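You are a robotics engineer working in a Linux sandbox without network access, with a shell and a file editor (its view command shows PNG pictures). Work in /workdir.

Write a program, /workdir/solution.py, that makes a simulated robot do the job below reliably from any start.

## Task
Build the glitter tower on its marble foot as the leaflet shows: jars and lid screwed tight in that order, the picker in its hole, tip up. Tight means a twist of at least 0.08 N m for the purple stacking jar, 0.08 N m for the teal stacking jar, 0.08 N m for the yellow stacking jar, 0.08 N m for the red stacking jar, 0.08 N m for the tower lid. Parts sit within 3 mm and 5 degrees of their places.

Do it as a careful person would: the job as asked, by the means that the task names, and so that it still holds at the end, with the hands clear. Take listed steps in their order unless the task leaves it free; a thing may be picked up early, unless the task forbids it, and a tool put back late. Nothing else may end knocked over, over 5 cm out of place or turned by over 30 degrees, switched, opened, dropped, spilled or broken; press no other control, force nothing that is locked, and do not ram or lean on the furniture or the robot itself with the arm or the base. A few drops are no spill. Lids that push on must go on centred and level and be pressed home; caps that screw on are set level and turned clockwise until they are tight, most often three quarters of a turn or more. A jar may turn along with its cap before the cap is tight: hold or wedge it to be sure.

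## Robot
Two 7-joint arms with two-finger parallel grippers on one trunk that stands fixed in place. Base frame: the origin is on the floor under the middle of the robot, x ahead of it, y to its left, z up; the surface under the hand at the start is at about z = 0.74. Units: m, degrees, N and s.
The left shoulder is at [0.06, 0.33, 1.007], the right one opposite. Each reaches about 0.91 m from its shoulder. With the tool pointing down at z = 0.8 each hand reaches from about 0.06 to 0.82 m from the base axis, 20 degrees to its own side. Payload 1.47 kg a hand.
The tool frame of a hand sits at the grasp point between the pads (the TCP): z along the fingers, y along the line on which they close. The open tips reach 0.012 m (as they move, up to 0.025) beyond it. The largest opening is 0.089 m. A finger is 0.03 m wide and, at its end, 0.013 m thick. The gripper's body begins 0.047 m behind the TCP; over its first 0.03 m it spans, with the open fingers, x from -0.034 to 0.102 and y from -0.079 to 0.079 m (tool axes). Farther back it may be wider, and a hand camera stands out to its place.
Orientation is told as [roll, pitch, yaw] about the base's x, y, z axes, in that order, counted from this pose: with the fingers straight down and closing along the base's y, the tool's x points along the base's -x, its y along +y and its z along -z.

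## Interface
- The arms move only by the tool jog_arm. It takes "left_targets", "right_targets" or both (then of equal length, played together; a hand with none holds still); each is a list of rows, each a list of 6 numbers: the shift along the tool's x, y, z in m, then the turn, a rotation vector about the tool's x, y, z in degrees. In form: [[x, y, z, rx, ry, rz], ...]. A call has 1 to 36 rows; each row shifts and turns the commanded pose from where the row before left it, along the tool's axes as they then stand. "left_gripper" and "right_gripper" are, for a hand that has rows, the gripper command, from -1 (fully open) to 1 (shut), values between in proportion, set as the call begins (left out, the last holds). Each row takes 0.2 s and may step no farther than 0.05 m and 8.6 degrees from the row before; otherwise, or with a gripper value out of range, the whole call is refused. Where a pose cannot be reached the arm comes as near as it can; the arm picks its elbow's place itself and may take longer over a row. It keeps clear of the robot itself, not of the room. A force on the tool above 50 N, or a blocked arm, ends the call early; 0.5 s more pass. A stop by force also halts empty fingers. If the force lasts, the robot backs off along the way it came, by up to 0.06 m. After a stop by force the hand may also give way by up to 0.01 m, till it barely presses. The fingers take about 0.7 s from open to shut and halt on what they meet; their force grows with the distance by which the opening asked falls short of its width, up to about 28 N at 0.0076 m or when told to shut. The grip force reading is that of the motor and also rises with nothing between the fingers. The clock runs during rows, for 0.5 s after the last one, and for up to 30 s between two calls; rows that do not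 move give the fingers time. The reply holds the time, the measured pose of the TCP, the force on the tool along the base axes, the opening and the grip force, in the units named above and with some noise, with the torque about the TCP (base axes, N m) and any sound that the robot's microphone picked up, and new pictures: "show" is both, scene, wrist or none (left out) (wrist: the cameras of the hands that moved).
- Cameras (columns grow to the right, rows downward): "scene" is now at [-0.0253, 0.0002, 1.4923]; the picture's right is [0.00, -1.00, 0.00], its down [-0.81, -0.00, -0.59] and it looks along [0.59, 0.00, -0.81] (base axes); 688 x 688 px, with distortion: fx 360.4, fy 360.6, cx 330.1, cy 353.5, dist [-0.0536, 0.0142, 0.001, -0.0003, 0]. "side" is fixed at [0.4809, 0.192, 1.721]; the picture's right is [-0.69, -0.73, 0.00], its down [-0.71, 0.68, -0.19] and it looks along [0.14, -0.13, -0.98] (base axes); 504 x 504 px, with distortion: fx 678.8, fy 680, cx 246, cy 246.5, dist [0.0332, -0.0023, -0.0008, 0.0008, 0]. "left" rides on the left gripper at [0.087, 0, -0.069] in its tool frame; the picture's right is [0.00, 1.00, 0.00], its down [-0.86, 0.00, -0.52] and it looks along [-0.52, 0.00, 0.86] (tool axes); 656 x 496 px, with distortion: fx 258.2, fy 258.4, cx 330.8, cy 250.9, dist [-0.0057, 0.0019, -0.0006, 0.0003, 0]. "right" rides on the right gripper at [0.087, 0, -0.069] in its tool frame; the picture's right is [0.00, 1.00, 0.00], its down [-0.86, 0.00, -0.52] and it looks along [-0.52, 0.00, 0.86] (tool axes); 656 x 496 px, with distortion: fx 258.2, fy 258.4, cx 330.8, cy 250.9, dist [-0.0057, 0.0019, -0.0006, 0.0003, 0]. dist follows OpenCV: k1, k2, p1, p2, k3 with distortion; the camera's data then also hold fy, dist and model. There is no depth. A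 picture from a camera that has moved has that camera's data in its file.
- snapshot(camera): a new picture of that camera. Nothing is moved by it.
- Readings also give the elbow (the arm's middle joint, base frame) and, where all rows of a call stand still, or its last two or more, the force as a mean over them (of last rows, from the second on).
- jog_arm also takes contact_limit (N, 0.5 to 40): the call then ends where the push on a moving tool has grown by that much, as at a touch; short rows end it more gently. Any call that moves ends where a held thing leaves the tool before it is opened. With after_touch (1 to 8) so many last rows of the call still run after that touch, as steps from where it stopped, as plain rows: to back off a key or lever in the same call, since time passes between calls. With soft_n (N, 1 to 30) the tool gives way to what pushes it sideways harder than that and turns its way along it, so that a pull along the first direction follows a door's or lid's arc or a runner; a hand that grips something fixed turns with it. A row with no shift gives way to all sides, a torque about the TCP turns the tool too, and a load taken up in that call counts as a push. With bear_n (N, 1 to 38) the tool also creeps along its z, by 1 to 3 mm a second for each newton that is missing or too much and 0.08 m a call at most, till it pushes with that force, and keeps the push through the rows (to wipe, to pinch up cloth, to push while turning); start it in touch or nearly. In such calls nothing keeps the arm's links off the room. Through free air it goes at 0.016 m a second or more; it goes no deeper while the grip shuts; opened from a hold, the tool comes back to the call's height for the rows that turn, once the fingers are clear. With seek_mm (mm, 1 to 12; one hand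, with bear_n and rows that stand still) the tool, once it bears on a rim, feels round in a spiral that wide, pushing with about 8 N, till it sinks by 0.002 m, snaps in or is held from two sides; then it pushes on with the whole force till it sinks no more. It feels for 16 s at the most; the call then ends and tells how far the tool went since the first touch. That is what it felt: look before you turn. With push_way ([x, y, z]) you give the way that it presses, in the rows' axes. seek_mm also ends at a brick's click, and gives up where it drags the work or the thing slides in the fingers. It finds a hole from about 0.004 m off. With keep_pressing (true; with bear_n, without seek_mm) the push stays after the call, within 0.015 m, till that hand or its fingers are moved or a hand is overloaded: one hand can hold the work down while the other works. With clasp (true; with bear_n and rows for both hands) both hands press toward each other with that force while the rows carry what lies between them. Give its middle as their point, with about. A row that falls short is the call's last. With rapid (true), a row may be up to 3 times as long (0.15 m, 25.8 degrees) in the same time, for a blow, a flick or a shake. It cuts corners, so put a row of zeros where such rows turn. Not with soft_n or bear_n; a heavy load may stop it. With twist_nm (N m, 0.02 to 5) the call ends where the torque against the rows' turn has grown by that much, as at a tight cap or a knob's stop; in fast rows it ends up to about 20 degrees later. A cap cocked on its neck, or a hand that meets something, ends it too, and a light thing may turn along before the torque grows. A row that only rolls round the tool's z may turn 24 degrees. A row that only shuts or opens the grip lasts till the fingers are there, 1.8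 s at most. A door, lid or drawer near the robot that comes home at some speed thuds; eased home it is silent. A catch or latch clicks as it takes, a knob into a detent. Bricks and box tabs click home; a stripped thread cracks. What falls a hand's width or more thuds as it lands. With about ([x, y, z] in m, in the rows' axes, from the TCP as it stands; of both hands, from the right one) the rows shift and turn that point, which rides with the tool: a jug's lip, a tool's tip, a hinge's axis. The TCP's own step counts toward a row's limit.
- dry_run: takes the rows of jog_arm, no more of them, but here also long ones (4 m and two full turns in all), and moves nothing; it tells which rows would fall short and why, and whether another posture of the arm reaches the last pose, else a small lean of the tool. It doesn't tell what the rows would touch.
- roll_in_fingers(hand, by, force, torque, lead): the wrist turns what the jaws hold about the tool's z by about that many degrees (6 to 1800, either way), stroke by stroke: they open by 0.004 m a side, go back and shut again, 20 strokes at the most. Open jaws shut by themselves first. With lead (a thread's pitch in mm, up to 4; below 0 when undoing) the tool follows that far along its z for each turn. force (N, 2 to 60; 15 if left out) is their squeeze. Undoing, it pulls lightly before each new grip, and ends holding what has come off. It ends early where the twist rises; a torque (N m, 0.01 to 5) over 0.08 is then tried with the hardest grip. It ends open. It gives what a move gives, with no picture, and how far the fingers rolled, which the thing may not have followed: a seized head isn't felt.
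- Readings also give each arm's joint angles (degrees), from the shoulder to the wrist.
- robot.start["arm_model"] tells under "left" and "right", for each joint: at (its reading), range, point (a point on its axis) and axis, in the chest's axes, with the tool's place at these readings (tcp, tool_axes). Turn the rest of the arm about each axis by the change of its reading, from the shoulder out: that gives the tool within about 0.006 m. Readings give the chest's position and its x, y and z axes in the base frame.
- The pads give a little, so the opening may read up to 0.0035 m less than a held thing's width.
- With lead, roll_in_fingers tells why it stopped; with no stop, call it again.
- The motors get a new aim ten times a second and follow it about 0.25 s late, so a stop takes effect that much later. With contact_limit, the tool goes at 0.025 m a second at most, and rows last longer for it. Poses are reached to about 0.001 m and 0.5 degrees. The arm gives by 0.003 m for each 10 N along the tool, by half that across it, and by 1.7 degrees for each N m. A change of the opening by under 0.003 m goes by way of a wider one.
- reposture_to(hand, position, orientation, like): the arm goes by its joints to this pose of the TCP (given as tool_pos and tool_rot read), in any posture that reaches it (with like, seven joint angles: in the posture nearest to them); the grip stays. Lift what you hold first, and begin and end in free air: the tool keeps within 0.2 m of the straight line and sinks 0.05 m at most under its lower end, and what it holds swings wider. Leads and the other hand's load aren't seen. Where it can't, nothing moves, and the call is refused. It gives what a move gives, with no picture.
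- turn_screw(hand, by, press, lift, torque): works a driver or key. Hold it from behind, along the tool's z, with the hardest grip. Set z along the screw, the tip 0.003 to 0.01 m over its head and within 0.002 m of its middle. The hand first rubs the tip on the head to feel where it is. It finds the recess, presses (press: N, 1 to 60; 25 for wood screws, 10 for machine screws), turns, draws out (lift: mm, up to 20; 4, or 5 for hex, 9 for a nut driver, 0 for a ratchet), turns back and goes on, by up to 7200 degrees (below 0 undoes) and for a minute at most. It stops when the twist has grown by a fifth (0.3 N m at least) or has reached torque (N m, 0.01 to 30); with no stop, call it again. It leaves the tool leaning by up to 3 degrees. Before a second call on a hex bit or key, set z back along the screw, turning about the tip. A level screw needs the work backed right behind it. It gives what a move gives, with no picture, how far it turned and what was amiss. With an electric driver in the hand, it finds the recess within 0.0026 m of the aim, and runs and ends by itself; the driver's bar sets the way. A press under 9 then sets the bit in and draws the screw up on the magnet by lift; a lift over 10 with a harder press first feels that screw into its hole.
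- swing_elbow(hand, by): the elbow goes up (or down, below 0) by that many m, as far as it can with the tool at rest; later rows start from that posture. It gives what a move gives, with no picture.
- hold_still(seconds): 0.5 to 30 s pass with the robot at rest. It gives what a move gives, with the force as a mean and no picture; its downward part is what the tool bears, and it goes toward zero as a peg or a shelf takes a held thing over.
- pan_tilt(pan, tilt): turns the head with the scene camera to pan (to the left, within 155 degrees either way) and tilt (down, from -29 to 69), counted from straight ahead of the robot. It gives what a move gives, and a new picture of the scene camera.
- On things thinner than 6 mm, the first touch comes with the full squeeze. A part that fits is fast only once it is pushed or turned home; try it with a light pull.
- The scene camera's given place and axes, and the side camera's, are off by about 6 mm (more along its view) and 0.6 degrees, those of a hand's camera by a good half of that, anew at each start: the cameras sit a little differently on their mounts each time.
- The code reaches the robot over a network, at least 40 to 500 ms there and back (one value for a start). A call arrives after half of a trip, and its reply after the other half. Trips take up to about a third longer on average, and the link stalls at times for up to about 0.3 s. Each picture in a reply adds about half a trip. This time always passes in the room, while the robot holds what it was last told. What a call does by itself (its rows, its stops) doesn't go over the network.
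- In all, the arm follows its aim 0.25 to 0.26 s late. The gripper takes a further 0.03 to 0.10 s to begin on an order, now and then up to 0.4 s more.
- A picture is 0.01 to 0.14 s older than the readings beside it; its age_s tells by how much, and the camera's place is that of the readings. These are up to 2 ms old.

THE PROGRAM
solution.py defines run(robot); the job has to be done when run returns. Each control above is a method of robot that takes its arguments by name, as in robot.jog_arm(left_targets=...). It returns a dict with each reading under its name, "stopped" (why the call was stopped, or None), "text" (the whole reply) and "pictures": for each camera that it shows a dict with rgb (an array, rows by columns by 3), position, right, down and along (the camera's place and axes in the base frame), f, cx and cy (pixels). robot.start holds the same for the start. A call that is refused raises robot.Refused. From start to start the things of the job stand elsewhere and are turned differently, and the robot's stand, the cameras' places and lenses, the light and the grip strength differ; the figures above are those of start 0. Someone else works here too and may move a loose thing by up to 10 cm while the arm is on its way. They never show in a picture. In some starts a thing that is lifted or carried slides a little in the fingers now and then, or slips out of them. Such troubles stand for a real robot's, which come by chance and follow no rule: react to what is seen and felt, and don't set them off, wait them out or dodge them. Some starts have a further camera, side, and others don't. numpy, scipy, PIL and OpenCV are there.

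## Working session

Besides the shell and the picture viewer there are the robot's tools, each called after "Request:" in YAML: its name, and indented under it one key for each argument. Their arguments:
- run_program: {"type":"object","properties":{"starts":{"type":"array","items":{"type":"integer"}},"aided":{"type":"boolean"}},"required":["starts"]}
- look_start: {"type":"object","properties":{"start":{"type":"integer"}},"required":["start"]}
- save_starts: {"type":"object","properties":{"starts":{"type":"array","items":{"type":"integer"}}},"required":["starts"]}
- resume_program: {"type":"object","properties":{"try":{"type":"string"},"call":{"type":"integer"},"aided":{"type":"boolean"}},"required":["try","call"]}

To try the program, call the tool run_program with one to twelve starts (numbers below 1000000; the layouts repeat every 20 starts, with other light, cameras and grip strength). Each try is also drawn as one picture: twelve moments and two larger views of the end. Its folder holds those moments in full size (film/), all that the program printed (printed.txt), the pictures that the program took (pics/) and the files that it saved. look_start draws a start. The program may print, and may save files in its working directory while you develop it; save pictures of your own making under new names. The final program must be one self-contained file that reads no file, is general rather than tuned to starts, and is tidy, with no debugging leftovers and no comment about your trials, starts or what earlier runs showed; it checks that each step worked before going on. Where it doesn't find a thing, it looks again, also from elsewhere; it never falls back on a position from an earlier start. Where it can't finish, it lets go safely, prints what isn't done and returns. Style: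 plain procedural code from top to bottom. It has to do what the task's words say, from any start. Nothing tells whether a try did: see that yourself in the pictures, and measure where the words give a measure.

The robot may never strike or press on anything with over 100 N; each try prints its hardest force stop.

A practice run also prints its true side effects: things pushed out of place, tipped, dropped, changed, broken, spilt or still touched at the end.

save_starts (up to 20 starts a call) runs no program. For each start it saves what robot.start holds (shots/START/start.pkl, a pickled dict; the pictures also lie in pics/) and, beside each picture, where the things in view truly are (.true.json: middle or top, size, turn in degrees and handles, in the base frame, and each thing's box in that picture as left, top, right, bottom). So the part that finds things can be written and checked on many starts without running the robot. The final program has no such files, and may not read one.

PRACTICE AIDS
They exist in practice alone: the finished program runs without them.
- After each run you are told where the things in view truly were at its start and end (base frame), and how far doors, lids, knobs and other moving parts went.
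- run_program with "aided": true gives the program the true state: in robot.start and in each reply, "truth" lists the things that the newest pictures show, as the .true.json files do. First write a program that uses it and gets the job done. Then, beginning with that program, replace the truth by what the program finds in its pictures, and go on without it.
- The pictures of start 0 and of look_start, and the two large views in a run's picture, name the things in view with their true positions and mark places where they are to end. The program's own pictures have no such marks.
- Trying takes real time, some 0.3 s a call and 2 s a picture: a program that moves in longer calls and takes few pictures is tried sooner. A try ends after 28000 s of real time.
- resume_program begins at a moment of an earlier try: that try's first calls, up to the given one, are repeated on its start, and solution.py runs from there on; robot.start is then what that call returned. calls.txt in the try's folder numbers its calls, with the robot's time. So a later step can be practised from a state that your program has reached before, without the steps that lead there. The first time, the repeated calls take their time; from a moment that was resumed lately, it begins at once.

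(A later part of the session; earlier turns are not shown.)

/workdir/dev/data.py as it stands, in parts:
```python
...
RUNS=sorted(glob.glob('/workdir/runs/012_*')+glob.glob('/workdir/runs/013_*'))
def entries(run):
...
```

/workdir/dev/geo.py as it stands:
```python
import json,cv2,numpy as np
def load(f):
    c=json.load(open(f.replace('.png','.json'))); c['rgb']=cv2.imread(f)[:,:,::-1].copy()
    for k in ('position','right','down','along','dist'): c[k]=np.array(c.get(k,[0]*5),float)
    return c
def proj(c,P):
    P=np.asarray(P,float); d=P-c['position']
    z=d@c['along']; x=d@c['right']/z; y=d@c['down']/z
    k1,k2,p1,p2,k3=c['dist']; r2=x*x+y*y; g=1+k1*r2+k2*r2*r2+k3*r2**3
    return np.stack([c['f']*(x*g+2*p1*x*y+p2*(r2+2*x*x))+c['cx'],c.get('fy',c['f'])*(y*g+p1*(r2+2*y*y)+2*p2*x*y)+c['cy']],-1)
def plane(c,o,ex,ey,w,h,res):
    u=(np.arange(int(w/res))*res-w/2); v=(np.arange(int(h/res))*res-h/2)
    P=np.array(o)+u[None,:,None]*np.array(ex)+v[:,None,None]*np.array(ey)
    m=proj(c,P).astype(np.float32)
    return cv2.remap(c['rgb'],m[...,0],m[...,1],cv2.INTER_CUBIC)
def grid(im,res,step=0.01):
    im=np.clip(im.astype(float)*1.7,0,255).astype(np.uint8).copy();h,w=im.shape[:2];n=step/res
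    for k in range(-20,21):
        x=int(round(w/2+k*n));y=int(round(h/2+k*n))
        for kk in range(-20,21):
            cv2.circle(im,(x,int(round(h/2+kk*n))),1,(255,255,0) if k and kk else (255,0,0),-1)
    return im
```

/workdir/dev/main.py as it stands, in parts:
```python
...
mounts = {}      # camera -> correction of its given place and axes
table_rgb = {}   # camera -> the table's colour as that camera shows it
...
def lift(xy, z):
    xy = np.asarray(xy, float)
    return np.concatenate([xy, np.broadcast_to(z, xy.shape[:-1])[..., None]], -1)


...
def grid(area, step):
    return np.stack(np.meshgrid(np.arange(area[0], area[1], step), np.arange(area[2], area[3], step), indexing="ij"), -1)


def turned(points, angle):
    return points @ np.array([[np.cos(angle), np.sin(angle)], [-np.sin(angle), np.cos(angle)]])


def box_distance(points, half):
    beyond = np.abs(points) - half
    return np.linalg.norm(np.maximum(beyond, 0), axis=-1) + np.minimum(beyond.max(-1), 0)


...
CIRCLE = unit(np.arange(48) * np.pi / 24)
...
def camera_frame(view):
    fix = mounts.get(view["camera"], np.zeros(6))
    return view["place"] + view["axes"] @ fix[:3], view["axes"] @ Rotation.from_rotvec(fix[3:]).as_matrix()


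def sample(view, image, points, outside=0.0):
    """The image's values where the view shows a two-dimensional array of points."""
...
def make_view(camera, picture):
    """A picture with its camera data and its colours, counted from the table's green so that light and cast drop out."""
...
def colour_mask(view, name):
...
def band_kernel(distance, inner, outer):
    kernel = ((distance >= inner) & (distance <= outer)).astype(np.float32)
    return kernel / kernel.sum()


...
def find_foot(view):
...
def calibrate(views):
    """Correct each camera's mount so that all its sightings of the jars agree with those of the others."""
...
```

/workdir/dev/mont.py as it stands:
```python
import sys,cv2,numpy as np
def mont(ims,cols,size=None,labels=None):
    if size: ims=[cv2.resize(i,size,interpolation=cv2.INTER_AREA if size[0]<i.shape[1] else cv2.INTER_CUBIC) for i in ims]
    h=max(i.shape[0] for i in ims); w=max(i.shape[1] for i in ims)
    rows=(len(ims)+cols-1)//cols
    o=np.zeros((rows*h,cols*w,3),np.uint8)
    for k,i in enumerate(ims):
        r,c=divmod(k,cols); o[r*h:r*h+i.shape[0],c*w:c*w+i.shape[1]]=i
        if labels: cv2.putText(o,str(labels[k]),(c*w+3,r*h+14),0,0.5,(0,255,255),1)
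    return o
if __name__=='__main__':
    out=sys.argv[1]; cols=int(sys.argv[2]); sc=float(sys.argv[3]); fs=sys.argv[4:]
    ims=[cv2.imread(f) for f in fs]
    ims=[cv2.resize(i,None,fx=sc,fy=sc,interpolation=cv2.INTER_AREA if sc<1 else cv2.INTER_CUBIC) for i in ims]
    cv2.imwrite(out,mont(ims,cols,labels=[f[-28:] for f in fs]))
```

```bash
cd /workdir; sed -n 420,1100p dev/main.py
```

```text
        options[hand + "_gripper"] = 1 - 2 * opening / FULL_OPENING
    for first in range(0, len(rows), 36):
        state.update(robot.jog_arm(**{hand + "_targets": rows[first:first + 36]}, **options))
        if state["stopped"]:
            break
    return state["stopped"]


def move(hand, goal, step=0.03, **options):
    """Go straight to a pose, easing in and out, and turning the way round that the last joint allows."""
    start = tool(hand)
    change = np.array(goal, float) - start
    change[5] = wrap(change[5])
    if abs(change[5]) > 20 or gap(start, goal) > 0.05:
        roll = state[hand + "_joint angles"][6] - SIDE[hand] * (bearing(hand, goal) - bearing(hand, start))
        change[5] = min(change[5] + np.array([-360, 0, 360]), key=lambda turn: abs(roll + SIDE[hand] * turn))
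    count = int(max(np.linalg.norm(change[:3]) / step, np.linalg.norm(change[3:]) / 5.2)) + 1
    share = np.linspace(0, 1, count + 1)
    if "contact_limit" not in options:
        share = share * share * (3 - 2 * share)
    poses = start + share[:, None] * change
    rows = [[*map(float, (b[:3] - a[:3]) @ tool_axes(a)), *map(float, Rotation.from_matrix(tool_axes(a).T @ tool_axes(b)).as_rotvec(degrees=True))]
            for a, b in zip(poses, poses[1:])]
    return jog(hand, rows, **options)


def miss(hand, goal):
    """How far the tool is from a pose, a degree counting as a millimetre."""
    error = np.array(goal, float) - tool(hand)
    return max(np.linalg.norm(error[:3]), np.linalg.norm(wrap(error[3:])) / 1000)


def settle(hand, goal, tolerance=0.0006):
    for _ in range(6):
        if miss(hand, goal) < tolerance or move(hand, goal, 0.01):
            break


def reposture(hand, pose):
    """Go to a pose by the joints, into the posture with the elbow up."""
    like = [-SIDE[hand] * bearing(hand, pose), 15, 0, 110, 0, 65, wrist_roll(hand, pose)]
    state.update(robot.reposture_to(hand=hand, position=[float(v) for v in pose[:3]],
                                    orientation=[float(v) for v in wrap(np.array(pose[3:], float))], like=[float(v) for v in like]))


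def safe_height():
    return max(0.85, tower_top(len(built)) + 0.055)


def rise(hand):
    """Go up till the hand and its load clear all the parts."""
    pose = tool(hand)
    if pose[2] < 0.81 and stretch(hand, at_height(pose, safe_height())) > 0.641 and move(hand, at_height(pose, 0.815)):
        return state["stopped"]
    return move(hand, within_reach(hand, at_height(pose, safe_height()))) if pose[2] < safe_height() - 0.005 else None


def parked(hand):
    return gap(tool(hand), PARK[hand]) < 0.02


def park(hand):
    if not parked(hand):
        rise(hand)
        if tool(hand)[2] < 1.0:
            move(hand, within_reach(hand, at_height(tool(hand), 1.0)))
        reposture(hand, np.array(PARK[hand], float))


def travel(hand, goal, opening=None):
    """Go to a pose over the top of all the parts, with the other arm out of the way; gives why it was stopped, or None."""
    park("right" if hand == "left" else "left")
    goal = within_reach(hand, goal)
    over = within_reach(hand, at_height(goal, max(goal[2], safe_height())))
    if parked(hand):
        reposture(hand, within_reach(hand, at_height(over, 1.02)))
    elif miss(hand, goal) < 0.02:
        return move(hand, goal, opening=opening)
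    if rise(hand) or move(hand, over, opening=opening):
        return state["stopped"]
    joints = state[hand + "_joint angles"]
    if miss(hand, over) > 0.008 or abs(joints[2]) > 70:
        reposture(hand, over)
    return move(hand, goal) if miss(hand, goal) > 0.003 else None


def grip(hand, opening):
    jog(hand, STILL * 3, opening)
    return state[hand + "_grip_width"]


def holding(hand, diameter):
    return -0.0045 < state[hand + "_grip_width"] - diameter < 0.002 and state[hand + "_gripper_force"] > 5


def lower(hand, z, force):
    """Go down slowly till the hand touches or is at this height; gives whether it touched."""
    return bool(move(hand, at_height(tool(hand), z), 0.0012, contact_limit=force))


def release(hand, opening):
    """Take the push off the load, then open."""
    jog(hand, STILL * 4, bear_n=1)
    grip(hand, opening)


# ---------------------------------------------------------------- finding the parts
def survey():
    for hand in ("right", "left"):
        park(hand)
    views = [make_view("scene", robot.pan_tilt(pan=6, tilt=48)["pictures"]["scene"])]
    observe(views[0])
    for hand in ("right", "left"):
        jars = [parts[name] for name in STACK[:-1] if name in parts] or [np.array([0.55, 0.05])]
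        spot = min(jars, key=lambda place: abs(gap(place, SHOULDER[hand]) - 0.56))
        for turn in (60, 140, 220, 300):
            travel(hand, [*spot[:2], 0.89, 0, 0, bearing(hand, spot) + SIDE[hand] * turn], FULL_OPENING)
            views.append(look(hand))
    calibrate(views)
    maps.clear()
    for view in views:
        observe(view)
    for name in ["foot", "picker"] + STACK:
        if name not in parts:
            search(name)


def search(name):
    """Look for a part from one place after another."""
    spots = [("left", 0.55, 0.1, 60), ("left", 0.6, 0.0, 180), ("left", 0.62, 0.25, 300), ("left", 0.68, 0.2, 90),
             ("left", 0.5, 0.3, 180), ("right", 0.5, -0.1, -60), ("right", 0.55, -0.1, -200)]
    parts.pop(name, None) if name != "foot" else None
    for hand, x, y, turn in spots:
        travel(hand, [x, y, 1.05, 0, 0, bearing(hand, (x, y)) + turn], FULL_OPENING)
        if name in observe(look(hand)):
            return
    for hand in ("right", "left"):
        park(hand)
    if name not in observe(look("scene")):
        raise Stuck(f"the {name} part was not found")


# ---------------------------------------------------------------- taking and moving parts
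def finger_drop(pitch):
    """How far below the TCP the lowest corner of a nearly shut finger is."""
    return 0.024 * np.cos(np.radians(pitch)) + 0.015 * np.sin(np.radians(pitch))


def best_pose(hand, xy, tips_z, pitches, opening, ignore, levels=None):
    """The hand's pose over xy, with its fingertips at tips_z, that best keeps clear and at ease; and its clearance."""
    shape, best = gripper_points(opening), (-np.inf, None, -1.0)
    for pitch in pitches:
        for roll in range(-160, 161, 10):
            pose = np.array([*xy[:2], tips_z + finger_drop(pitch), 0, pitch, bearing(hand, xy) + SIDE[hand] * (roll + 175)])
            reach = stretch(hand, at_height(pose, pose[2] + 0.045))
            if reach > 0.638:
                continue
            room = clearance(pose, shape, ignore, levels)
            merit = min(room, 0.02) - 0.0002 * pitch - 0.00002 * abs(roll) - 0.0003 * max(abs(roll) - 130, 0) - 0.2 * max(reach - 0.615, 0)
            if merit > best[0]:
                best = (merit, pose, room)
    return best[1:]


def grasp_pose(hand, name, pitches, levels=None):
    above_bottom = {"black": FOOT_TOP - SOCKET_FLOOR + 0.002, "lid": 0.003}.get(name, 0.005)
    return best_pose(hand, parts[name], TABLE + above_bottom, pitches, JAR_OPENING, name, levels)


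def take(hand, name, pose):
    """Pick a jar or the lid off the table. Gives where its bottom's middle is in the tool's frame, or None."""
    if travel(hand, at_height(pose, pose[2] + 0.045), JAR_OPENING):
        return None
    if name not in observe(look(hand)):
        search(name)
        return None
    if gap(parts[name], pose) > 0.012 or clearance(np.r_[parts[name][:2], pose[2:]], gripper_points(JAR_OPENING), name) < 0.001:
        return None
    pose = np.r_[parts[name][:2], pose[2:]]
    settle(hand, at_height(pose, pose[2] + 0.035), 0.001)
    fit = fit_round(look(hand), name, pose, TABLE)
    if not fit or gap(fit[0], pose) > 0.002:
        return None
    if move(hand, at_height(pose, pose[2] + 0.002), 0.004, contact_limit=6):
        return None
    settle(hand, pose)
    grip(hand, 0)
    fit = fit_round(look(hand), name, pose, TABLE, 0.55) if holding(hand, 2 * RADIUS) else None
    if not fit:
        grip(hand, JAR_OPENING)
        return None
    del parts[name]
    pose = tool(hand)
    return (lift(fit[0][:2], TABLE) - pose[:3]) @ tool_axes(pose)


def free_spot(hand, near):
    """A bare place on the table where the left hand can take a part straight from above."""
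    bare = cv2.distanceTransform(maps["table"], cv2.DIST_L2, 5) * MAP_STEP
    for name, place in parts.items():
        bare = np.minimum(bare, part_distance(name, place, MAP))
    bare = np.minimum(bare, np.linalg.norm(MAP - on_foot(SOCKET_X), axis=-1) - 0.065)
    reach = {side: np.linalg.norm(MAP - SHOULDER[side][:2], axis=-1) for side in SIDE}
    merit = np.minimum(bare, 0.07) - 0.03 * np.linalg.norm(MAP - near[:2], axis=-1)
    merit[(reach["left"] > 0.68) | (reach["left"] < 0.45) | (reach[hand] > 0.72)] = -1
    return MAP[np.unravel_index(merit.argmax(), merit.shape)]


def bring_near(name):
    """Move a part that the left hand can't take from above to a free place where it can."""
    for hand in ("left", "right"):
        pose, room = grasp_pose(hand, name, range(0, 46, 5))
        if room > 0.003:
            break
    else:
        raise Stuck(f"the {name} part can't be reached")
    if take(hand, name, pose) is None:
        return
    spot = free_spot(hand, pose)
    goal, _ = best_pose(hand, spot, pose[2] - finger_drop(pose[4]), [pose[4]], JAR_OPENING, name)
    if not travel(hand, at_height(goal, goal[2] + 0.012)):
        lower(hand, goal[2] - 0.004, 3)
        parts[name] = np.r_[spot, 0]
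    grip(hand, JAR_OPENING)
    rise(hand)


def bring_foot_near():
    """Hook the shut fingers into the socket and draw the foot closer, if the arm can't work on it from above."""
    for _ in range(6):
        socket = on_foot(SOCKET_X)
        excess = max(gap(socket, SHOULDER["left"]) - 0.68, gap(on_foot(HOLE_X), SHOULDER["left"]) - 0.70)
        if excess <= 0:
            return
        pose, room = best_pose("left", socket, FOOT_TOP - 0.006, range(20, 41, 5), 0, "tower")
        if pose is None:
            break
        pose[5] = bearing("left", socket) + 180
        travel("left", at_height(pose, pose[2] + 0.025), 0)
        if "foot" not in observe(look("left")):
            search("foot")
        if gap(on_foot(SOCKET_X), socket) > 0.003:
            continue
        settle("left", at_height(pose, pose[2] + 0.01), 0.001)
        if lower("left", pose[2], 5):
            continue
        pull = unit(np.radians(pose[5])) * (excess + 0.025)
        move("left", np.r_[pose[:2] + pull, pose[2:]], 0.004, contact_limit=25)
        move("left", np.r_[tool("left")[:2] - 0.004 * unit(np.radians(pose[5])), pose[2:]])
        rise("left")
        if "foot" not in observe(look("left")):
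            search("foot")
    raise Stuck("the foot is out of reach")


# ---------------------------------------------------------------- building
def turning_range(axis, z):
    """The yaws at which a clockwise stroke over the tower begins and ends."""
    shape = gripper_points(JAR_OPENING)
    yaws = bearing("left", axis) + 175 + np.arange(135, -136, -15)
    rooms = np.array([clearance(np.array([*axis[:2], z, 0, 0, yaw]), shape, "tower") for yaw in yaws])
    free = np.r_[False, rooms >= min(0.004, np.median(rooms)), False]
    first, last = max(np.flatnonzero(free[1:] != free[:-1]).reshape(-1, 2), key=np.ptp)
    return yaws[first], yaws[last - 1]


def find_axis(view):
    """Where the next part has to go: the socket's middle, or that of the top jar."""
    if not built:
        place = fit_foot(view, parts["foot"])
        place = find_foot(view) if place is None else place
        if place is None:
            return None
        parts["foot"] = place
        return on_foot(SOCKET_X)
    fit = fit_round(view, built[-1], on_foot(SOCKET_X), seat(len(built) - 1), 0.55)
    place = fit[0] if fit else find_round(view, built[-1], seat(len(built) - 1))
    return None if place is None else place[:2]


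def set_on(name, held):
    """Carry the held part over the tower and lower it till it touches. Gives the tower's axis, or None."""
    level = len(built)
    axis, drop = on_foot(SOCKET_X), held[2]
    yaw = turning_range(axis, seat(level) + drop)[0] if level else bearing("left", axis) + 180
    pose = np.array([*axis, tower_top(level) + drop, 0, 0, yaw])
    for _ in range(6):
        if travel("left", at_height(pose, pose[2] + 0.05)) or not holding("left", 2 * RADIUS):
            return None
        view = look("left")
        axis = find_axis(view)
        if axis is None:
            return None
        far_off = gap(axis, pose) > 0.008
        pose[:2] = axis - (tool_axes(pose) @ held)[:2]
        if far_off:
            continue
        move("left", at_height(pose, pose[2] + 0.004), 0.012)
        settle("left", at_height(pose, pose[2] + 0.003), 0.0005)
        touched = lower("left", seat(level) + drop - 0.003, 6 if level == 0 else 3)
        if touched and (level or tool("left")[2] < seat(0) + drop + 0.002):
            return axis
    return None


def screw_down(axis):
    """Turn the held part clockwise, pressing it down so that the tower below can't turn along, till it is tight."""
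    for stroke in range(6):
        z = tool("left")[2]
        first, last = turning_range(axis, z)
        if stroke:
            release("left", JAR_OPENING)
            move("left", [*axis, z, 0, 0, first])
            settle("left", [*axis, z, 0, 0, first])
            grip("left", 0)
        count = int((first - last) / 15) + 1
        stopped = jog("left", [[0, 0, 0, 0, 0, float(first - last) / count]] * count, bear_n=16 if stroke else 6, twist_nm=0.13)
        if stopped and "tw" in stopped:
            return True
    return False


def add_level(name):
    for _ in range(10):
        if name not in parts:
            search(name)
        pose, room = grasp_pose("left", name, [0])
        if room < 0.003:
            bring_near(name)
            continue
        held = take("left", name, pose)
        if held is None:
            continue
        axis = set_on(name, held)
        if axis is None:
            raise Stuck(f"the {name} part could not be set on")
        if built and not screw_down(axis):
            raise Stuck(f"the {name} part did not get tight")
        release("left", JAR_OPENING)
        built.append(name)
        rise("left")
        return
    raise Stuck(f"the {name} part could not be taken")


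def stand_picker():
    lying = TABLE + REST_HEIGHT + PICKER_RADIUS
    for _ in range(8):
        place = parts["picker"]
        pose = np.array([*(place[:2] + 0.04 * unit(place[2])), lying + 0.017, 0, 0, np.degrees(place[2])])
        travel("right", at_height(pose, pose[2] + 0.04), PICKER_OPENING)
        if "picker" not in observe(look("right")):
            search("picker")
            continue
        if gap(parts["picker"], place) > 0.0015:
            continue
        move("right", at_height(pose, pose[2] + 0.002), 0.004, contact_limit=5)
        settle("right", pose)
        grip("right", 0)
        if holding("right", 2 * PICKER_RADIUS):
            break
        grip("right", PICKER_OPENING)
    else:
        raise Stuck("the picker could not be taken")
    del parts["picker"]
    rise("right")
    offer = np.array([0.5, -0.02, 1.0, 0, -45, 90])
    move("right", at_height(np.r_[offer[:3], tool("right")[3:]], 1.0))
    state.update(robot.reposture_to(hand="right", position=offer[:3].tolist(), orientation=offer[3:].tolist(), like=[34, 5, -12, 125, 55, 51, 76]))
    settle("right", offer)
    axes = tool_axes(tool("right"))
    up, middle = -axes[:, 0], tool("right")[:3] + 0.017 * axes[:, 2]
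    meet = np.array([*(middle + up * 0.046), 45, 0, 180])
    away = np.r_[up * 0.07, 0, 0, 0]
    grip("left", 0.04)
    state.update(robot.reposture_to(hand="left", position=(meet + away)[:3].tolist(), orientation=meet[3:].tolist(), like=[40, 5, -10, 120, 55, 48, -5]))
    look("left")
    move("left", meet, 0.004, contact_limit=5)
    settle("left", meet, 0.0005)
    grip("left", 0)
    grip("right", 0.04)
    look("right")
    move("right", tool("right") - np.r_[0.06 * axes[:, 2], 0, 0, 0])
    look("right")
    look("left")
    park("right")
    drop = 0.046 + 0.04
    hole = on_foot(HOLE_X)
    pose = np.array([*hole, FOOT_TOP + drop, 0, 0, np.degrees(parts["foot"][2]) + 180])
    pose[5] += np.clip(wrist_roll("left", pose), -150, 150) - wrist_roll("left", pose)
    move("left", at_height(np.r_[tool("left")[:3], 0, 0, 180], 1.03))
    move("left", within_reach("left", at_height(pose, 1.0)))
    move("left", at_height(pose, pose[2] + 0.03))
    place = fit_foot(look("left"), parts["foot"])
    if place is not None:
        parts["foot"] = place
    pose[:2] = on_foot(HOLE_X)
    move("left", at_height(pose, pose[2] + 0.004), 0.012)
    settle("left", at_height(pose, pose[2] + 0.003), 0.0005)
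    look("left")
    lower("left", pose[2] - 0.025, 4)
    grip("left", PICKER_OPENING)
    move("left", at_height(tool("left"), 0.93))


def run(given_robot):
    global robot
    robot = given_robot
    for store in (state, parts, built, mounts, table_rgb, maps):
        store.clear()
    state.update(robot.start)
    try:
        survey()
        bring_foot_near()
        for level, name in enumerate(STACK):
            for _ in range(4):
                if name in parts and grasp_pose("left", name, [0], level)[1] < 0.003:
                    bring_near(name)
        for name in STACK:
            add_level(name)
        stand_picker()
        park("left")
    except Stuck as reason:
        print("Not done:", reason)
```

```bash
cd /workdir; cat dev/debug.py; cat dev/t8.py dev/data.py dev/build.sh dev/t9.py
```

```text
# ================= debug hooks (development only)
import functools, time as _time
_last = {}
def _fmt(v):
    if isinstance(v, np.ndarray): return '[' + ' '.join('%.4f' % x if abs(x) < 2 else '%.0f' % x for x in v.ravel()[:8]) + ']'
    if isinstance(v, (tuple, list)): return '(' + ','.join(_fmt(x) for x in v[:6]) + ')'
    if isinstance(v, dict): return '{..}'
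    if isinstance(v, float): return '%.4f' % v
    return str(v)[:70]
_log = open('trace.txt', 'w')
_depth = [0]
def _say(*a):
    _log.write('%6.1f #%d ' % (state.get('time_s', 0), _calls[0]) + '  ' * _depth[0] + ' '.join(map(str, a)) + '\n'); _log.flush()
def _trace(f):
    @functools.wraps(f)
    def g(*a, **k):
        _say('>', f.__name__, *map(_fmt, a), *('%s=%s' % (n, _fmt(v)) for n, v in k.items())); _depth[0] += 1
        try: r = f(*a, **k)
        finally: _depth[0] -= 1
        _say('<', f.__name__, _fmt(r)); return r
    return g
def _result(f):
    @functools.wraps(f)
    def g(*a, **k):
        r = f(*a, **k)
        if not _quiet[0]: _say('=', f.__name__, *map(_fmt, a), '->', _fmt(r))
        return r
    return g
_quiet = [0]
def _mute(f):
    @functools.wraps(f)
    def g(*a, **k):
        _quiet[0] += 1
        try: r = f(*a, **k)
        finally: _quiet[0] -= 1
        if f.__name__ == 'observe': _say('= observe', ' '.join('%s%s' % (n, _fmt(parts[n]) if n in parts else '') for n in sorted(r)))
        if f.__name__ == 'calibrate': _say('= mounts', {c: (m[:3] * 1000).round(1).tolist() + np.degrees(m[3:]).round(2).tolist() for c, m in mounts.items()})
        return r
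    return g
_calls = [0]
class _Spy:
    def __init__(s, r): s._r = r; s.start = r.start; s.Refused = r.Refused
    def __getattr__(s, n):
        def f(**k):
            try: r = getattr(s._r, n)(**k)
            except s.Refused as e:
                _say('REFUSED', n, e); raise
            _calls[0] += 1
            h = k.get('hand') or ('left' if 'left_targets' in k else 'right' if 'right_targets' in k else None)
            o = {a: (round(b, 2) if isinstance(b, float) else b) for a, b in k.items() if 'targets' not in a and a not in ('hand', 'position', 'orientation', 'like')}
            t = ''
            if h:
                t = '%s n%d %s r%s F%s T%s w%s g%s q%s' % (h[0], len(k.get(h + '_targets', [])), r[h + '_tool_pos'], r[h + '_tool_rot'], r[h + '_contact_force'], r[h + '_torque'], r[h + '_grip_width'], r[h + '_gripper_force'], [round(x) for x in r[h + '_joint angles']])
                t = t.replace(', ', ',')
            x = [l[:200] for l in r['text'].split('\n') if l and not l.startswith(('time_s', 'left_', 'right_', 'chest', 'head pan', 'left joints', 'right joints', 'truth', 'taken', 'stopped: None'))] if h else []
            _say(n[:4], t, o or '', *(['!!'] + x if x else []))
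            if 'truth' in r and n == 'snapshot':
                T = r['truth']; T = T['things'] if isinstance(T, dict) else T
                for x in T:
                    v = (x['centre'], x.get('tilt'), x.get('yaw'))
                    if _last.get(x['name']) != v and 'leaflet' not in x['name'] and 'switch' not in x['name']:
                        _last[x['name']] = v; _say('   TRUE', x['name'], *v)
            return r
        return f
for _n in ('survey search take bring_near bring_foot_near set_on screw_down add_level stand_picker park take_picker hand_over insert_picker put_down let_go check_tower unscrew set_upright').split():
    if _n in globals(): globals()[_n] = _trace(globals()[_n])
for _n in 'fit_round fit_foot find_axis grasp_pose free_spot turning_range held_offset'.split():
    if _n in globals(): globals()[_n] = _result(globals()[_n])
for _n in 'observe calibrate'.split(): globals()[_n] = _mute(globals()[_n])
_run = run
def run(r):
    t = _time.time()
    try: _run(_Spy(r))
    finally:
        print('cpu', round(_time.time() - t), 'built', len(built))
        if 'room' in maps: cv2.imwrite('room.png', cv2.resize(np.dstack([np.clip(128 + maps['room'] * 1500, 0, 255), maps['table'] * 200, (maps['room'] < 0) * 255]).astype(np.uint8)[::-1, ::-1], None, fx=2, fy=2))
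from data import *
import main as m,time
t0=time.time(); n=0
for run in RUNS:
    m.table_rgb.clear(); m.mounts.clear(); m.parts.clear(); m.maps.clear()
    sc,L=entries(run); T0={}
    for e in L[:6]: T0.update(e['T'])
    o=''
    for f,T,tag,h in [(sc,T0,'scene','scene')]+[(e['file'],e['T'],e['tag'],e['hand']) for e in L[:8]+L[-2:]]:
        v=m.make_view(h,load(f)); n+=1
        p=m.find(v,'foot'); x=T.get('marble foot')
        o+=' F'+('-' if p is None else '?' if x is None else '%.0f/%.0f'%(1000*m.gap(p,x['centre']),m.wrap(np.degrees(p[2])-x['yaw'])))
        p=m.find(v,'picker'); x=T.get('gem picker')
        o+=' P'+('-' if p is None else '?' if x is None else '%.0f/%.0f'%(1000*m.gap(p[:2]+.0575*m.unit(p[2]),x['centre']),m.wrap(np.degrees(p[2])-x['yaw']-90)))+' |'
    print(run[-7:],o)
print((time.time()-t0)/n)
import json,glob,cv2,numpy as np,sys
sys.path.insert(0,'/workdir/dev')
from geo import load,proj
RUNS=sorted(glob.glob('/workdir/runs/012_*')+glob.glob('/workdir/runs/013_*'))
def entries(run):
    L=json.load(open(run+'/log.json'))
    fs=[f for f in sorted(glob.glob(run+'/pics/*.png')) if '/000_' not in f]
    sc=[f for f in fs if 'scene' in f.split('/')[-1]]; fs=[f for f in fs if f not in sc]
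    assert len(fs)==len(L)
    for f,e in zip(fs,L):
        e['file']=f; e['T']={t['name']:t for t in e['truth']}
    return sc[0],L
#!/bin/sh
cd /workdir && cat dev/main.py dev/debug.py $1 > solution.py && python3 -m py_compile solution.py
from data import *
import main as m,time
from mont import mont
ims=[];lab=[]
for s,k,what in [('33',3,'foot'),('23',0,'foot'),('30',0,'foot'),('30',3,'foot'),('t5',7,'foot'),('27',7,'foot'),('22',8,'foot'),('26',8,'foot'),('22',10,'picker'),('30',2,'picker'),('21',2,'picker'),('21',0,'picker')]:
    run=[r for r in RUNS if r.endswith(s)][0]
    m.table_rgb.clear(); sc,L=entries(run)
    E=[(sc,'scene')]+[(e['file'],e['hand']) for e in L[:8]+L[-2:]]
    f,h=E[k]; im=cv2.imread(f)
    if h=='scene': im=im[150:398+50,180:508+60]
    ims.append(im); lab.append(s+' '+str(k)+what)
cv2.imwrite('/workdir/v/a.png',mont(ims,4,(492,372),lab))
```

```bash
cd /workdir/dev; time python3 t8.py
```

```text
start12  F12/-1 P- | F7/-1 P7/0 | F- P7/-0 | F2/-1 P3/-0 | F2/-0 P4/0 | F4/-0 P4/-0 | F3/-0 P- | F3/-0 P- | F3/0 P- | F- P6/-1 | F- P6/-1 |
_start4  F14/-1 P- | F- P3/0 | F- P3/0 | F3/-1 P5/1 | F4/-0 P6/-0 | F4/-0 P5/-0 | F3/-0 P2/-0 | F4/-0 P- | F3/-0 P- | F- P3/1 | F- P4/1 |
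_start5  F16/-0 P8/1 | F5/-0 P1/0 | F- P3/0 | F2/-1 P2/-0 | F4/-0 P1/-1 | F1/-0 P4/-1 | F2/-1 P- | F- P- | F- P- | F- P2/-0 | F- P2/-0 |
_start8  F22/1 P19/0 | F8/0 P6/0 | F- P7/-0 | F5/-0 P6/-1 | F5/-0 P5/-0 | F3/-1 P3/-1 | F2/-1 P- | F4/-1 P- | F4/-1 P- | F- P7/-0 | F- P7/-0 |
start21  F17/0 P- | F7/-0 P7/1 | F- P- | F5/-1 P7/0 | F6/-1 P4/1 | F2/-0 P1/0 | F4/-0 P- | F3/-0 P- | F4/-1 P- | F- P6/0 | F- P5/-0 |
start22  F11/-0 P8/1 | F4/-0 P3/-0 | F5/-0 P1/-0 | F6/-0 P6/0 | F1/-0 P- | F2/-0 P3/0 | F5/-0 P- | F2/0 P- | F- P- | F- P2/0 | F- P- |
start23  F- P- | F4/1 P5/1 | F- P4/0 | F3/-1 P3/0 | F2/-0 P1/0 | F2/-0 P3/-0 | F4/0 P- | F2/0 P1/-0 | F- P- | F- P5/1 | F- P4/-0 |
start26  F10/-0 P- | F2/-0 P1/1 | F- P1/1 | F2/-0 P3/0 | F2/-0 P4/1 | F4/-0 P6/1 | F2/-1 P2/1 | F4/-1 P- | F- P- | F- P1/1 | F- P1/1 |
start27  F7/0 P5/1 | F7/-0 P4/1 | F- P5/1 | F1/0 P4/1 | F1/0 P4/1 | F4/0 P6/0 | F4/0 P6/-0 | F- P- | F- P- | F- P5/1 | F- P5/0 |
start29  F12/1 P- | F6/1 P4/-0 | F- P4/0 | F1/1 P3/-0 | F2/0 P1/-0 | F3/0 P3/-0 | F5/1 P- | F2/0 P- | F2/0 P- | F- P1/0 | F- P1/1 |
start30  F- P- | F6/0 P8/-3 | F- P- | F- P1/-1 | F1/-0 P4/-3 | F3/0 P4/-2 | F3/-0 P- | F5/0 P- | F4/-0 P- | F4/0 P3/-1 | F- P3/-1 |
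start31  F7/0 P- | F5/-1 P4/1 | F- P6/1 | F1/-0 P0/1 | F1/0 P0/1 | F2/-0 P2/0 | F2/-0 P4/-0 | F1/-0 P- | F1/-0 P- | F3/0 P4/0 | F- P4/-0 |
start33  F12/0 P12/1 | F2/-0 P2/0 | F- P1/-0 | F2/180 P4/-1 | F2/-0 P5/-1 | F4/-0 P5/-0 | F3/-0 P4/-1 | F3/-0 P- | F3/0 P- | F2/-1 P2/-1 | F- P2/-0 |
start35  F19/1 P- | F8/-0 P3/0 | F- P- | F8/0 P4/0 | F5/-0 P3/0 | F7/0 P4/0 | F7/0 P4/0 | F7/-0 P2/-0 | F- P2/-0 | F- P2/-0 | F- P3/-0 |
0.8049565011804755
real	2m5.313s
user	1m54.364s
sys	0m4.747s
```

```bash
cd /workdir/dev; cat > t10.py <<'E'
from data import *
import main as m,time
from mont import mont
ims=[];lab=[]
for s,k in [('33',3),('23',0),('30',0),('30',3),('t5',7),('27',7),('22',8),('26',8),('35',8),('23',8)]:
    run=[r for r in RUNS if r.endswith(s)][0]
    m.table_rgb.clear(); sc,L=entries(run)
    E=[(sc,'scene')]+[(e['file'],e['hand']) for e in L[:8]+L[-2:]]
    for f,h in E[:k+1]:
        if h not in m.table_rgb: m.make_view(h,load(f))
    f,h=E[k]; v=m.make_view(h,load(f))
    T=(L[k-1] if k else L[0])['T']; x=T.get('marble foot') or L[2]['T']['marble foot']
    cells = m.grid(m.AREA, 0.004)
    marble, green = (m.sample(v, image, m.lift(cells, m.FOOT_TOP)) for image in (m.colour_mask(v, "foot"), v["green"]))
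    g=[]
    for angle in np.radians(np.arange(0, 180, 9)):
        distance = m.box_distance(m.turned(m.grid((-0.092, 0.093) * 2, 0.004), -angle), m.FOOT_HALF)
        score = cv2.filter2D(marble, -1, m.band_kernel(distance, -0.018, -0.002)) * cv2.filter2D(green, -1, m.band_kernel(distance, 0.002, 0.018))
        g.append((score.max(), *cells[np.unravel_index(score.argmax(), score.shape)], np.degrees(angle)))
    print(s,k,np.round(max(g),3),x['centre'],x['yaw'],m.table_rgb[h])
    fo=m.fit_outline
    def spy(*a):
        r=fo(*a); print('    ',np.round(r[0],3),round(r[1],4),round(r[2],2)); return r
    m.fit_outline=spy
    m.find_foot(v)
    m.fit_outline=fo
    im=cv2.imread(f)
    ims.append(im[:v['green'].shape[0]]); lab.append(s+' '+str(k))
    ims.append((np.dstack([m.colour_mask(v,'foot'),v['green'],0*v['green']])*255).astype(np.uint8)); lab.append('')
cv2.imwrite('/workdir/v/a.png',mont(ims,4,(440,300),lab))
E
python3 t10.py
```

```text
33 3 [9.64e-01 5.32e-01 1.00e-01 1.53e+02] [0.533, 0.099, 0.751] -25.0 [85.67245  95.515625 79.33853 ]
     [0.532 0.1   2.697] 0.0003 0.47
23 0 [7.59e-01 5.60e-01 1.20e-02 1.26e+02] [0.56, 0.029, 0.751] 128.0 [78.200836 81.79796  63.002808]
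     [0.56  0.012 2.266] 0.0043 0.6
     [0.557 0.012 5.38 ] 0.0058 0.48
30 0 [  0.803   0.68    0.14  126.   ] [0.683, 0.142, 0.751] -57.0 [71.86409  77.21324  59.250587]
     [0.68  0.144 2.136] 0.0046 0.4
     [0.683 0.144 5.273] 0.002 0.74
30 3 [  0.899   0.68    0.14  126.   ] [0.683, 0.142, 0.751] -57.0 [84.27806  91.59552  69.320595]
     [0.68  0.141 2.162] 0.0027 0.37
     [0.682 0.141 5.287] 0.0022 0.63
t5 7 [0.975 0.716 0.268 0.   ] [0.715, 0.272, 0.751] -1.0 [101.26297 110.68671  85.25493]
     [ 0.715  0.271 -0.03 ] -0.0002 0.38
     [0.716 0.27  3.117] -0.001 0.46
27 7 [0.991 0.656 0.132 0.   ] [0.657, 0.129, 0.751] 0.0 [91.37087 98.68098 76.87497]
     [0.652 0.132 0.006] 0.0007 0.43
     [0.655 0.13  3.147] -0.0015 0.47
22 8 [ 0.86   0.58  -0.012  9.   ] [0.583, -0.011, 0.751] -171.0 [68.97012  75.19885  57.349434]
     [ 0.583 -0.013  0.154] -0.0005 0.4
     [ 0.581 -0.012  3.297] -0.0002 0.38
26 8 [7.99e-01 6.32e-01 7.20e-02 1.08e+02] [0.632, 0.073, 0.751] 110.0 [88.11627 98.49401 78.78723]
     [0.63  0.076 1.906] 0.0006 0.35
     [0.629 0.077 5.051] 0.0013 0.4
35 8 [ 0.636  0.672  0.192 63.   ] [0.673, 0.186, 0.751] -120.0 [83.701126 91.77789  71.814026]
     [0.676 0.19  1.164] 0.0018 0.19
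     [0.68  0.189 4.202] 0.0007 0.44
23 8 [7.55e-01 5.64e-01 2.80e-02 1.26e+02] [0.56, 0.029, 0.751] 128.0 [84.38844 93.633   73.82168]
     [0.562 0.028 2.244] 0.0005 0.33
     [0.562 0.028 5.367] -0.0001 0.32
```

View /workdir/v/a.png

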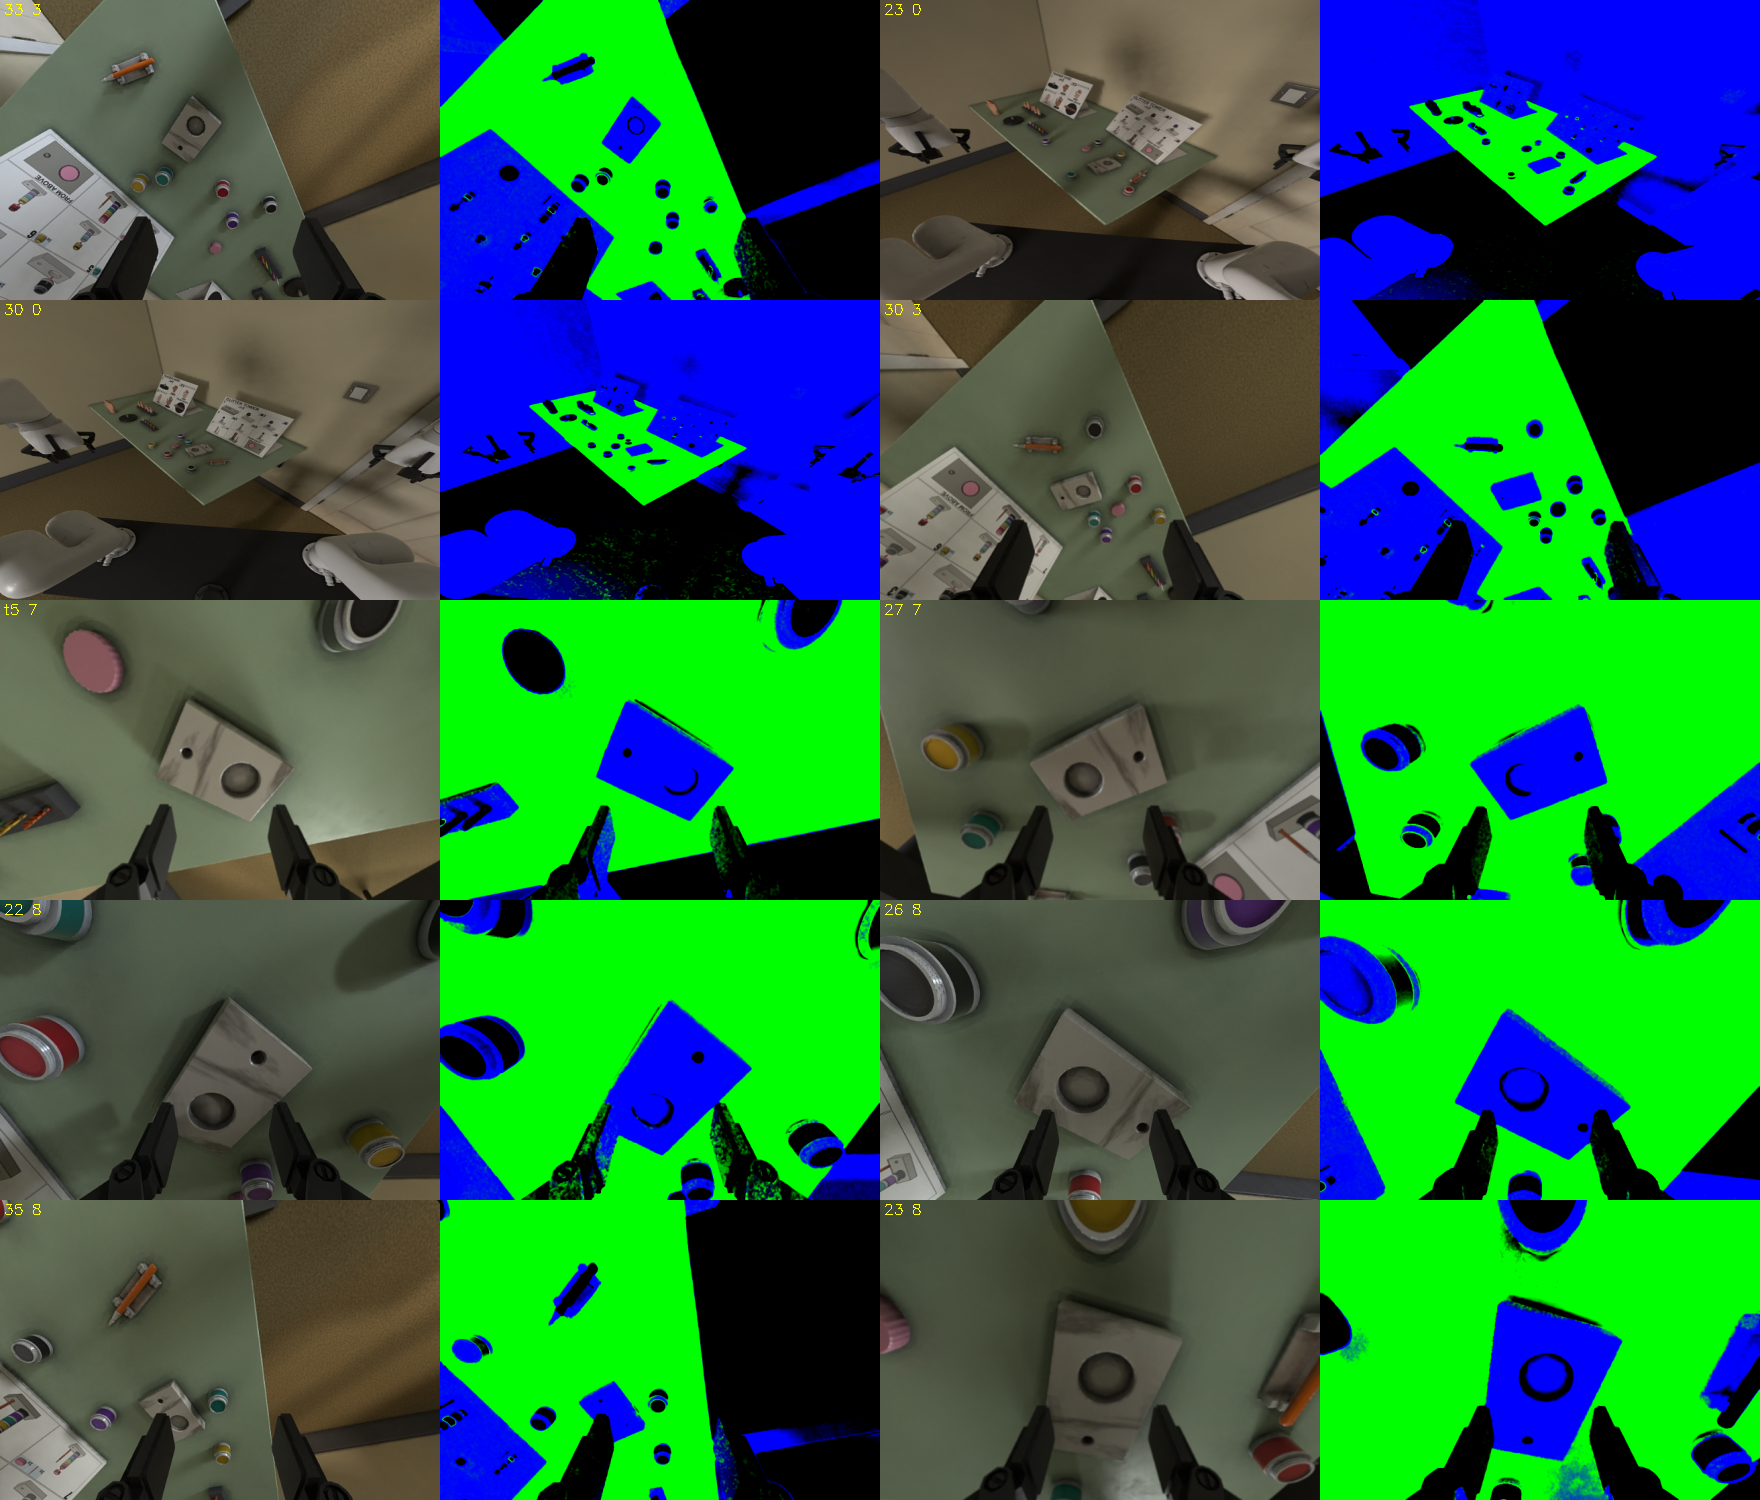

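```bash
cd /workdir/dev; cat > t11.py <<'E'
from data import *
import main as m,time
from mont import mont
ims=[];lab=[]
for s,k in [('t5',8),('27',8),('22',8),('26',8),('23',8),('29',8)]:
    run=[r for r in RUNS if r.endswith(s)][0]
    m.table_rgb.clear(); m.mounts.clear(); sc,L=entries(run)
    E=[(sc,'scene')]+[(e['file'],e['hand']) for e in L[:8]+L[-2:]]
    V=[m.make_view(h,load(f)) for f,h in E[:9]]
    m.calibrate(V)
    f,h=E[k]; v=V[k]
    T=(L[k-1] if k else L[0])['T']; x=T.get('marble foot') or L[2]['T']['marble foot']
    g=m.grid((-.075,.075,-.055,.055),.00025)
    P=m.lift(np.array(x['centre'][:2])+m.turned(g,np.radians(x['yaw'])),m.FOOT_TOP)
    im=m.sample(v,cv2.imread(f)[:v['green'].shape[0]].astype(np.float32),P)
    im=np.clip(im*2,0,255).astype(np.uint8).transpose(1,0,2).copy()
    px=lambda a,b:(int(round((a+.075)/.00025)),int(round((b+.055)/.00025)))
    for a in np.arange(-.06,.0601,.005):
        for b in (-.04,.04): cv2.circle(im,px(a,b),1,(0,0,255),-1)
    for b in np.arange(-.04,.0401,.005):
        for a in (-.06,.06): cv2.circle(im,px(a,b),1,(0,0,255),-1)
    for c in m.CIRCLE[::2]: cv2.circle(im,px(-.02+.021*c[0],.021*c[1]),1,(0,0,255),-1)
    for c in m.CIRCLE[::6]: cv2.circle(im,px(.042+.005*c[0],.005*c[1]),1,(0,0,255),-1)
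    eye=m.turned(m.camera_frame(v)[0][:2]-x['centre'][:2],-np.radians(x['yaw']))
    ims.append(im); lab.append(s+' eye '+str(eye.round(2))+' %.2f'%(m.camera_frame(v)[0][2]-.762))
cv2.imwrite('/workdir/v/a.png',mont(ims,3,(600,440),lab))
E
python3 t11.py
```

```text
(no output)
```

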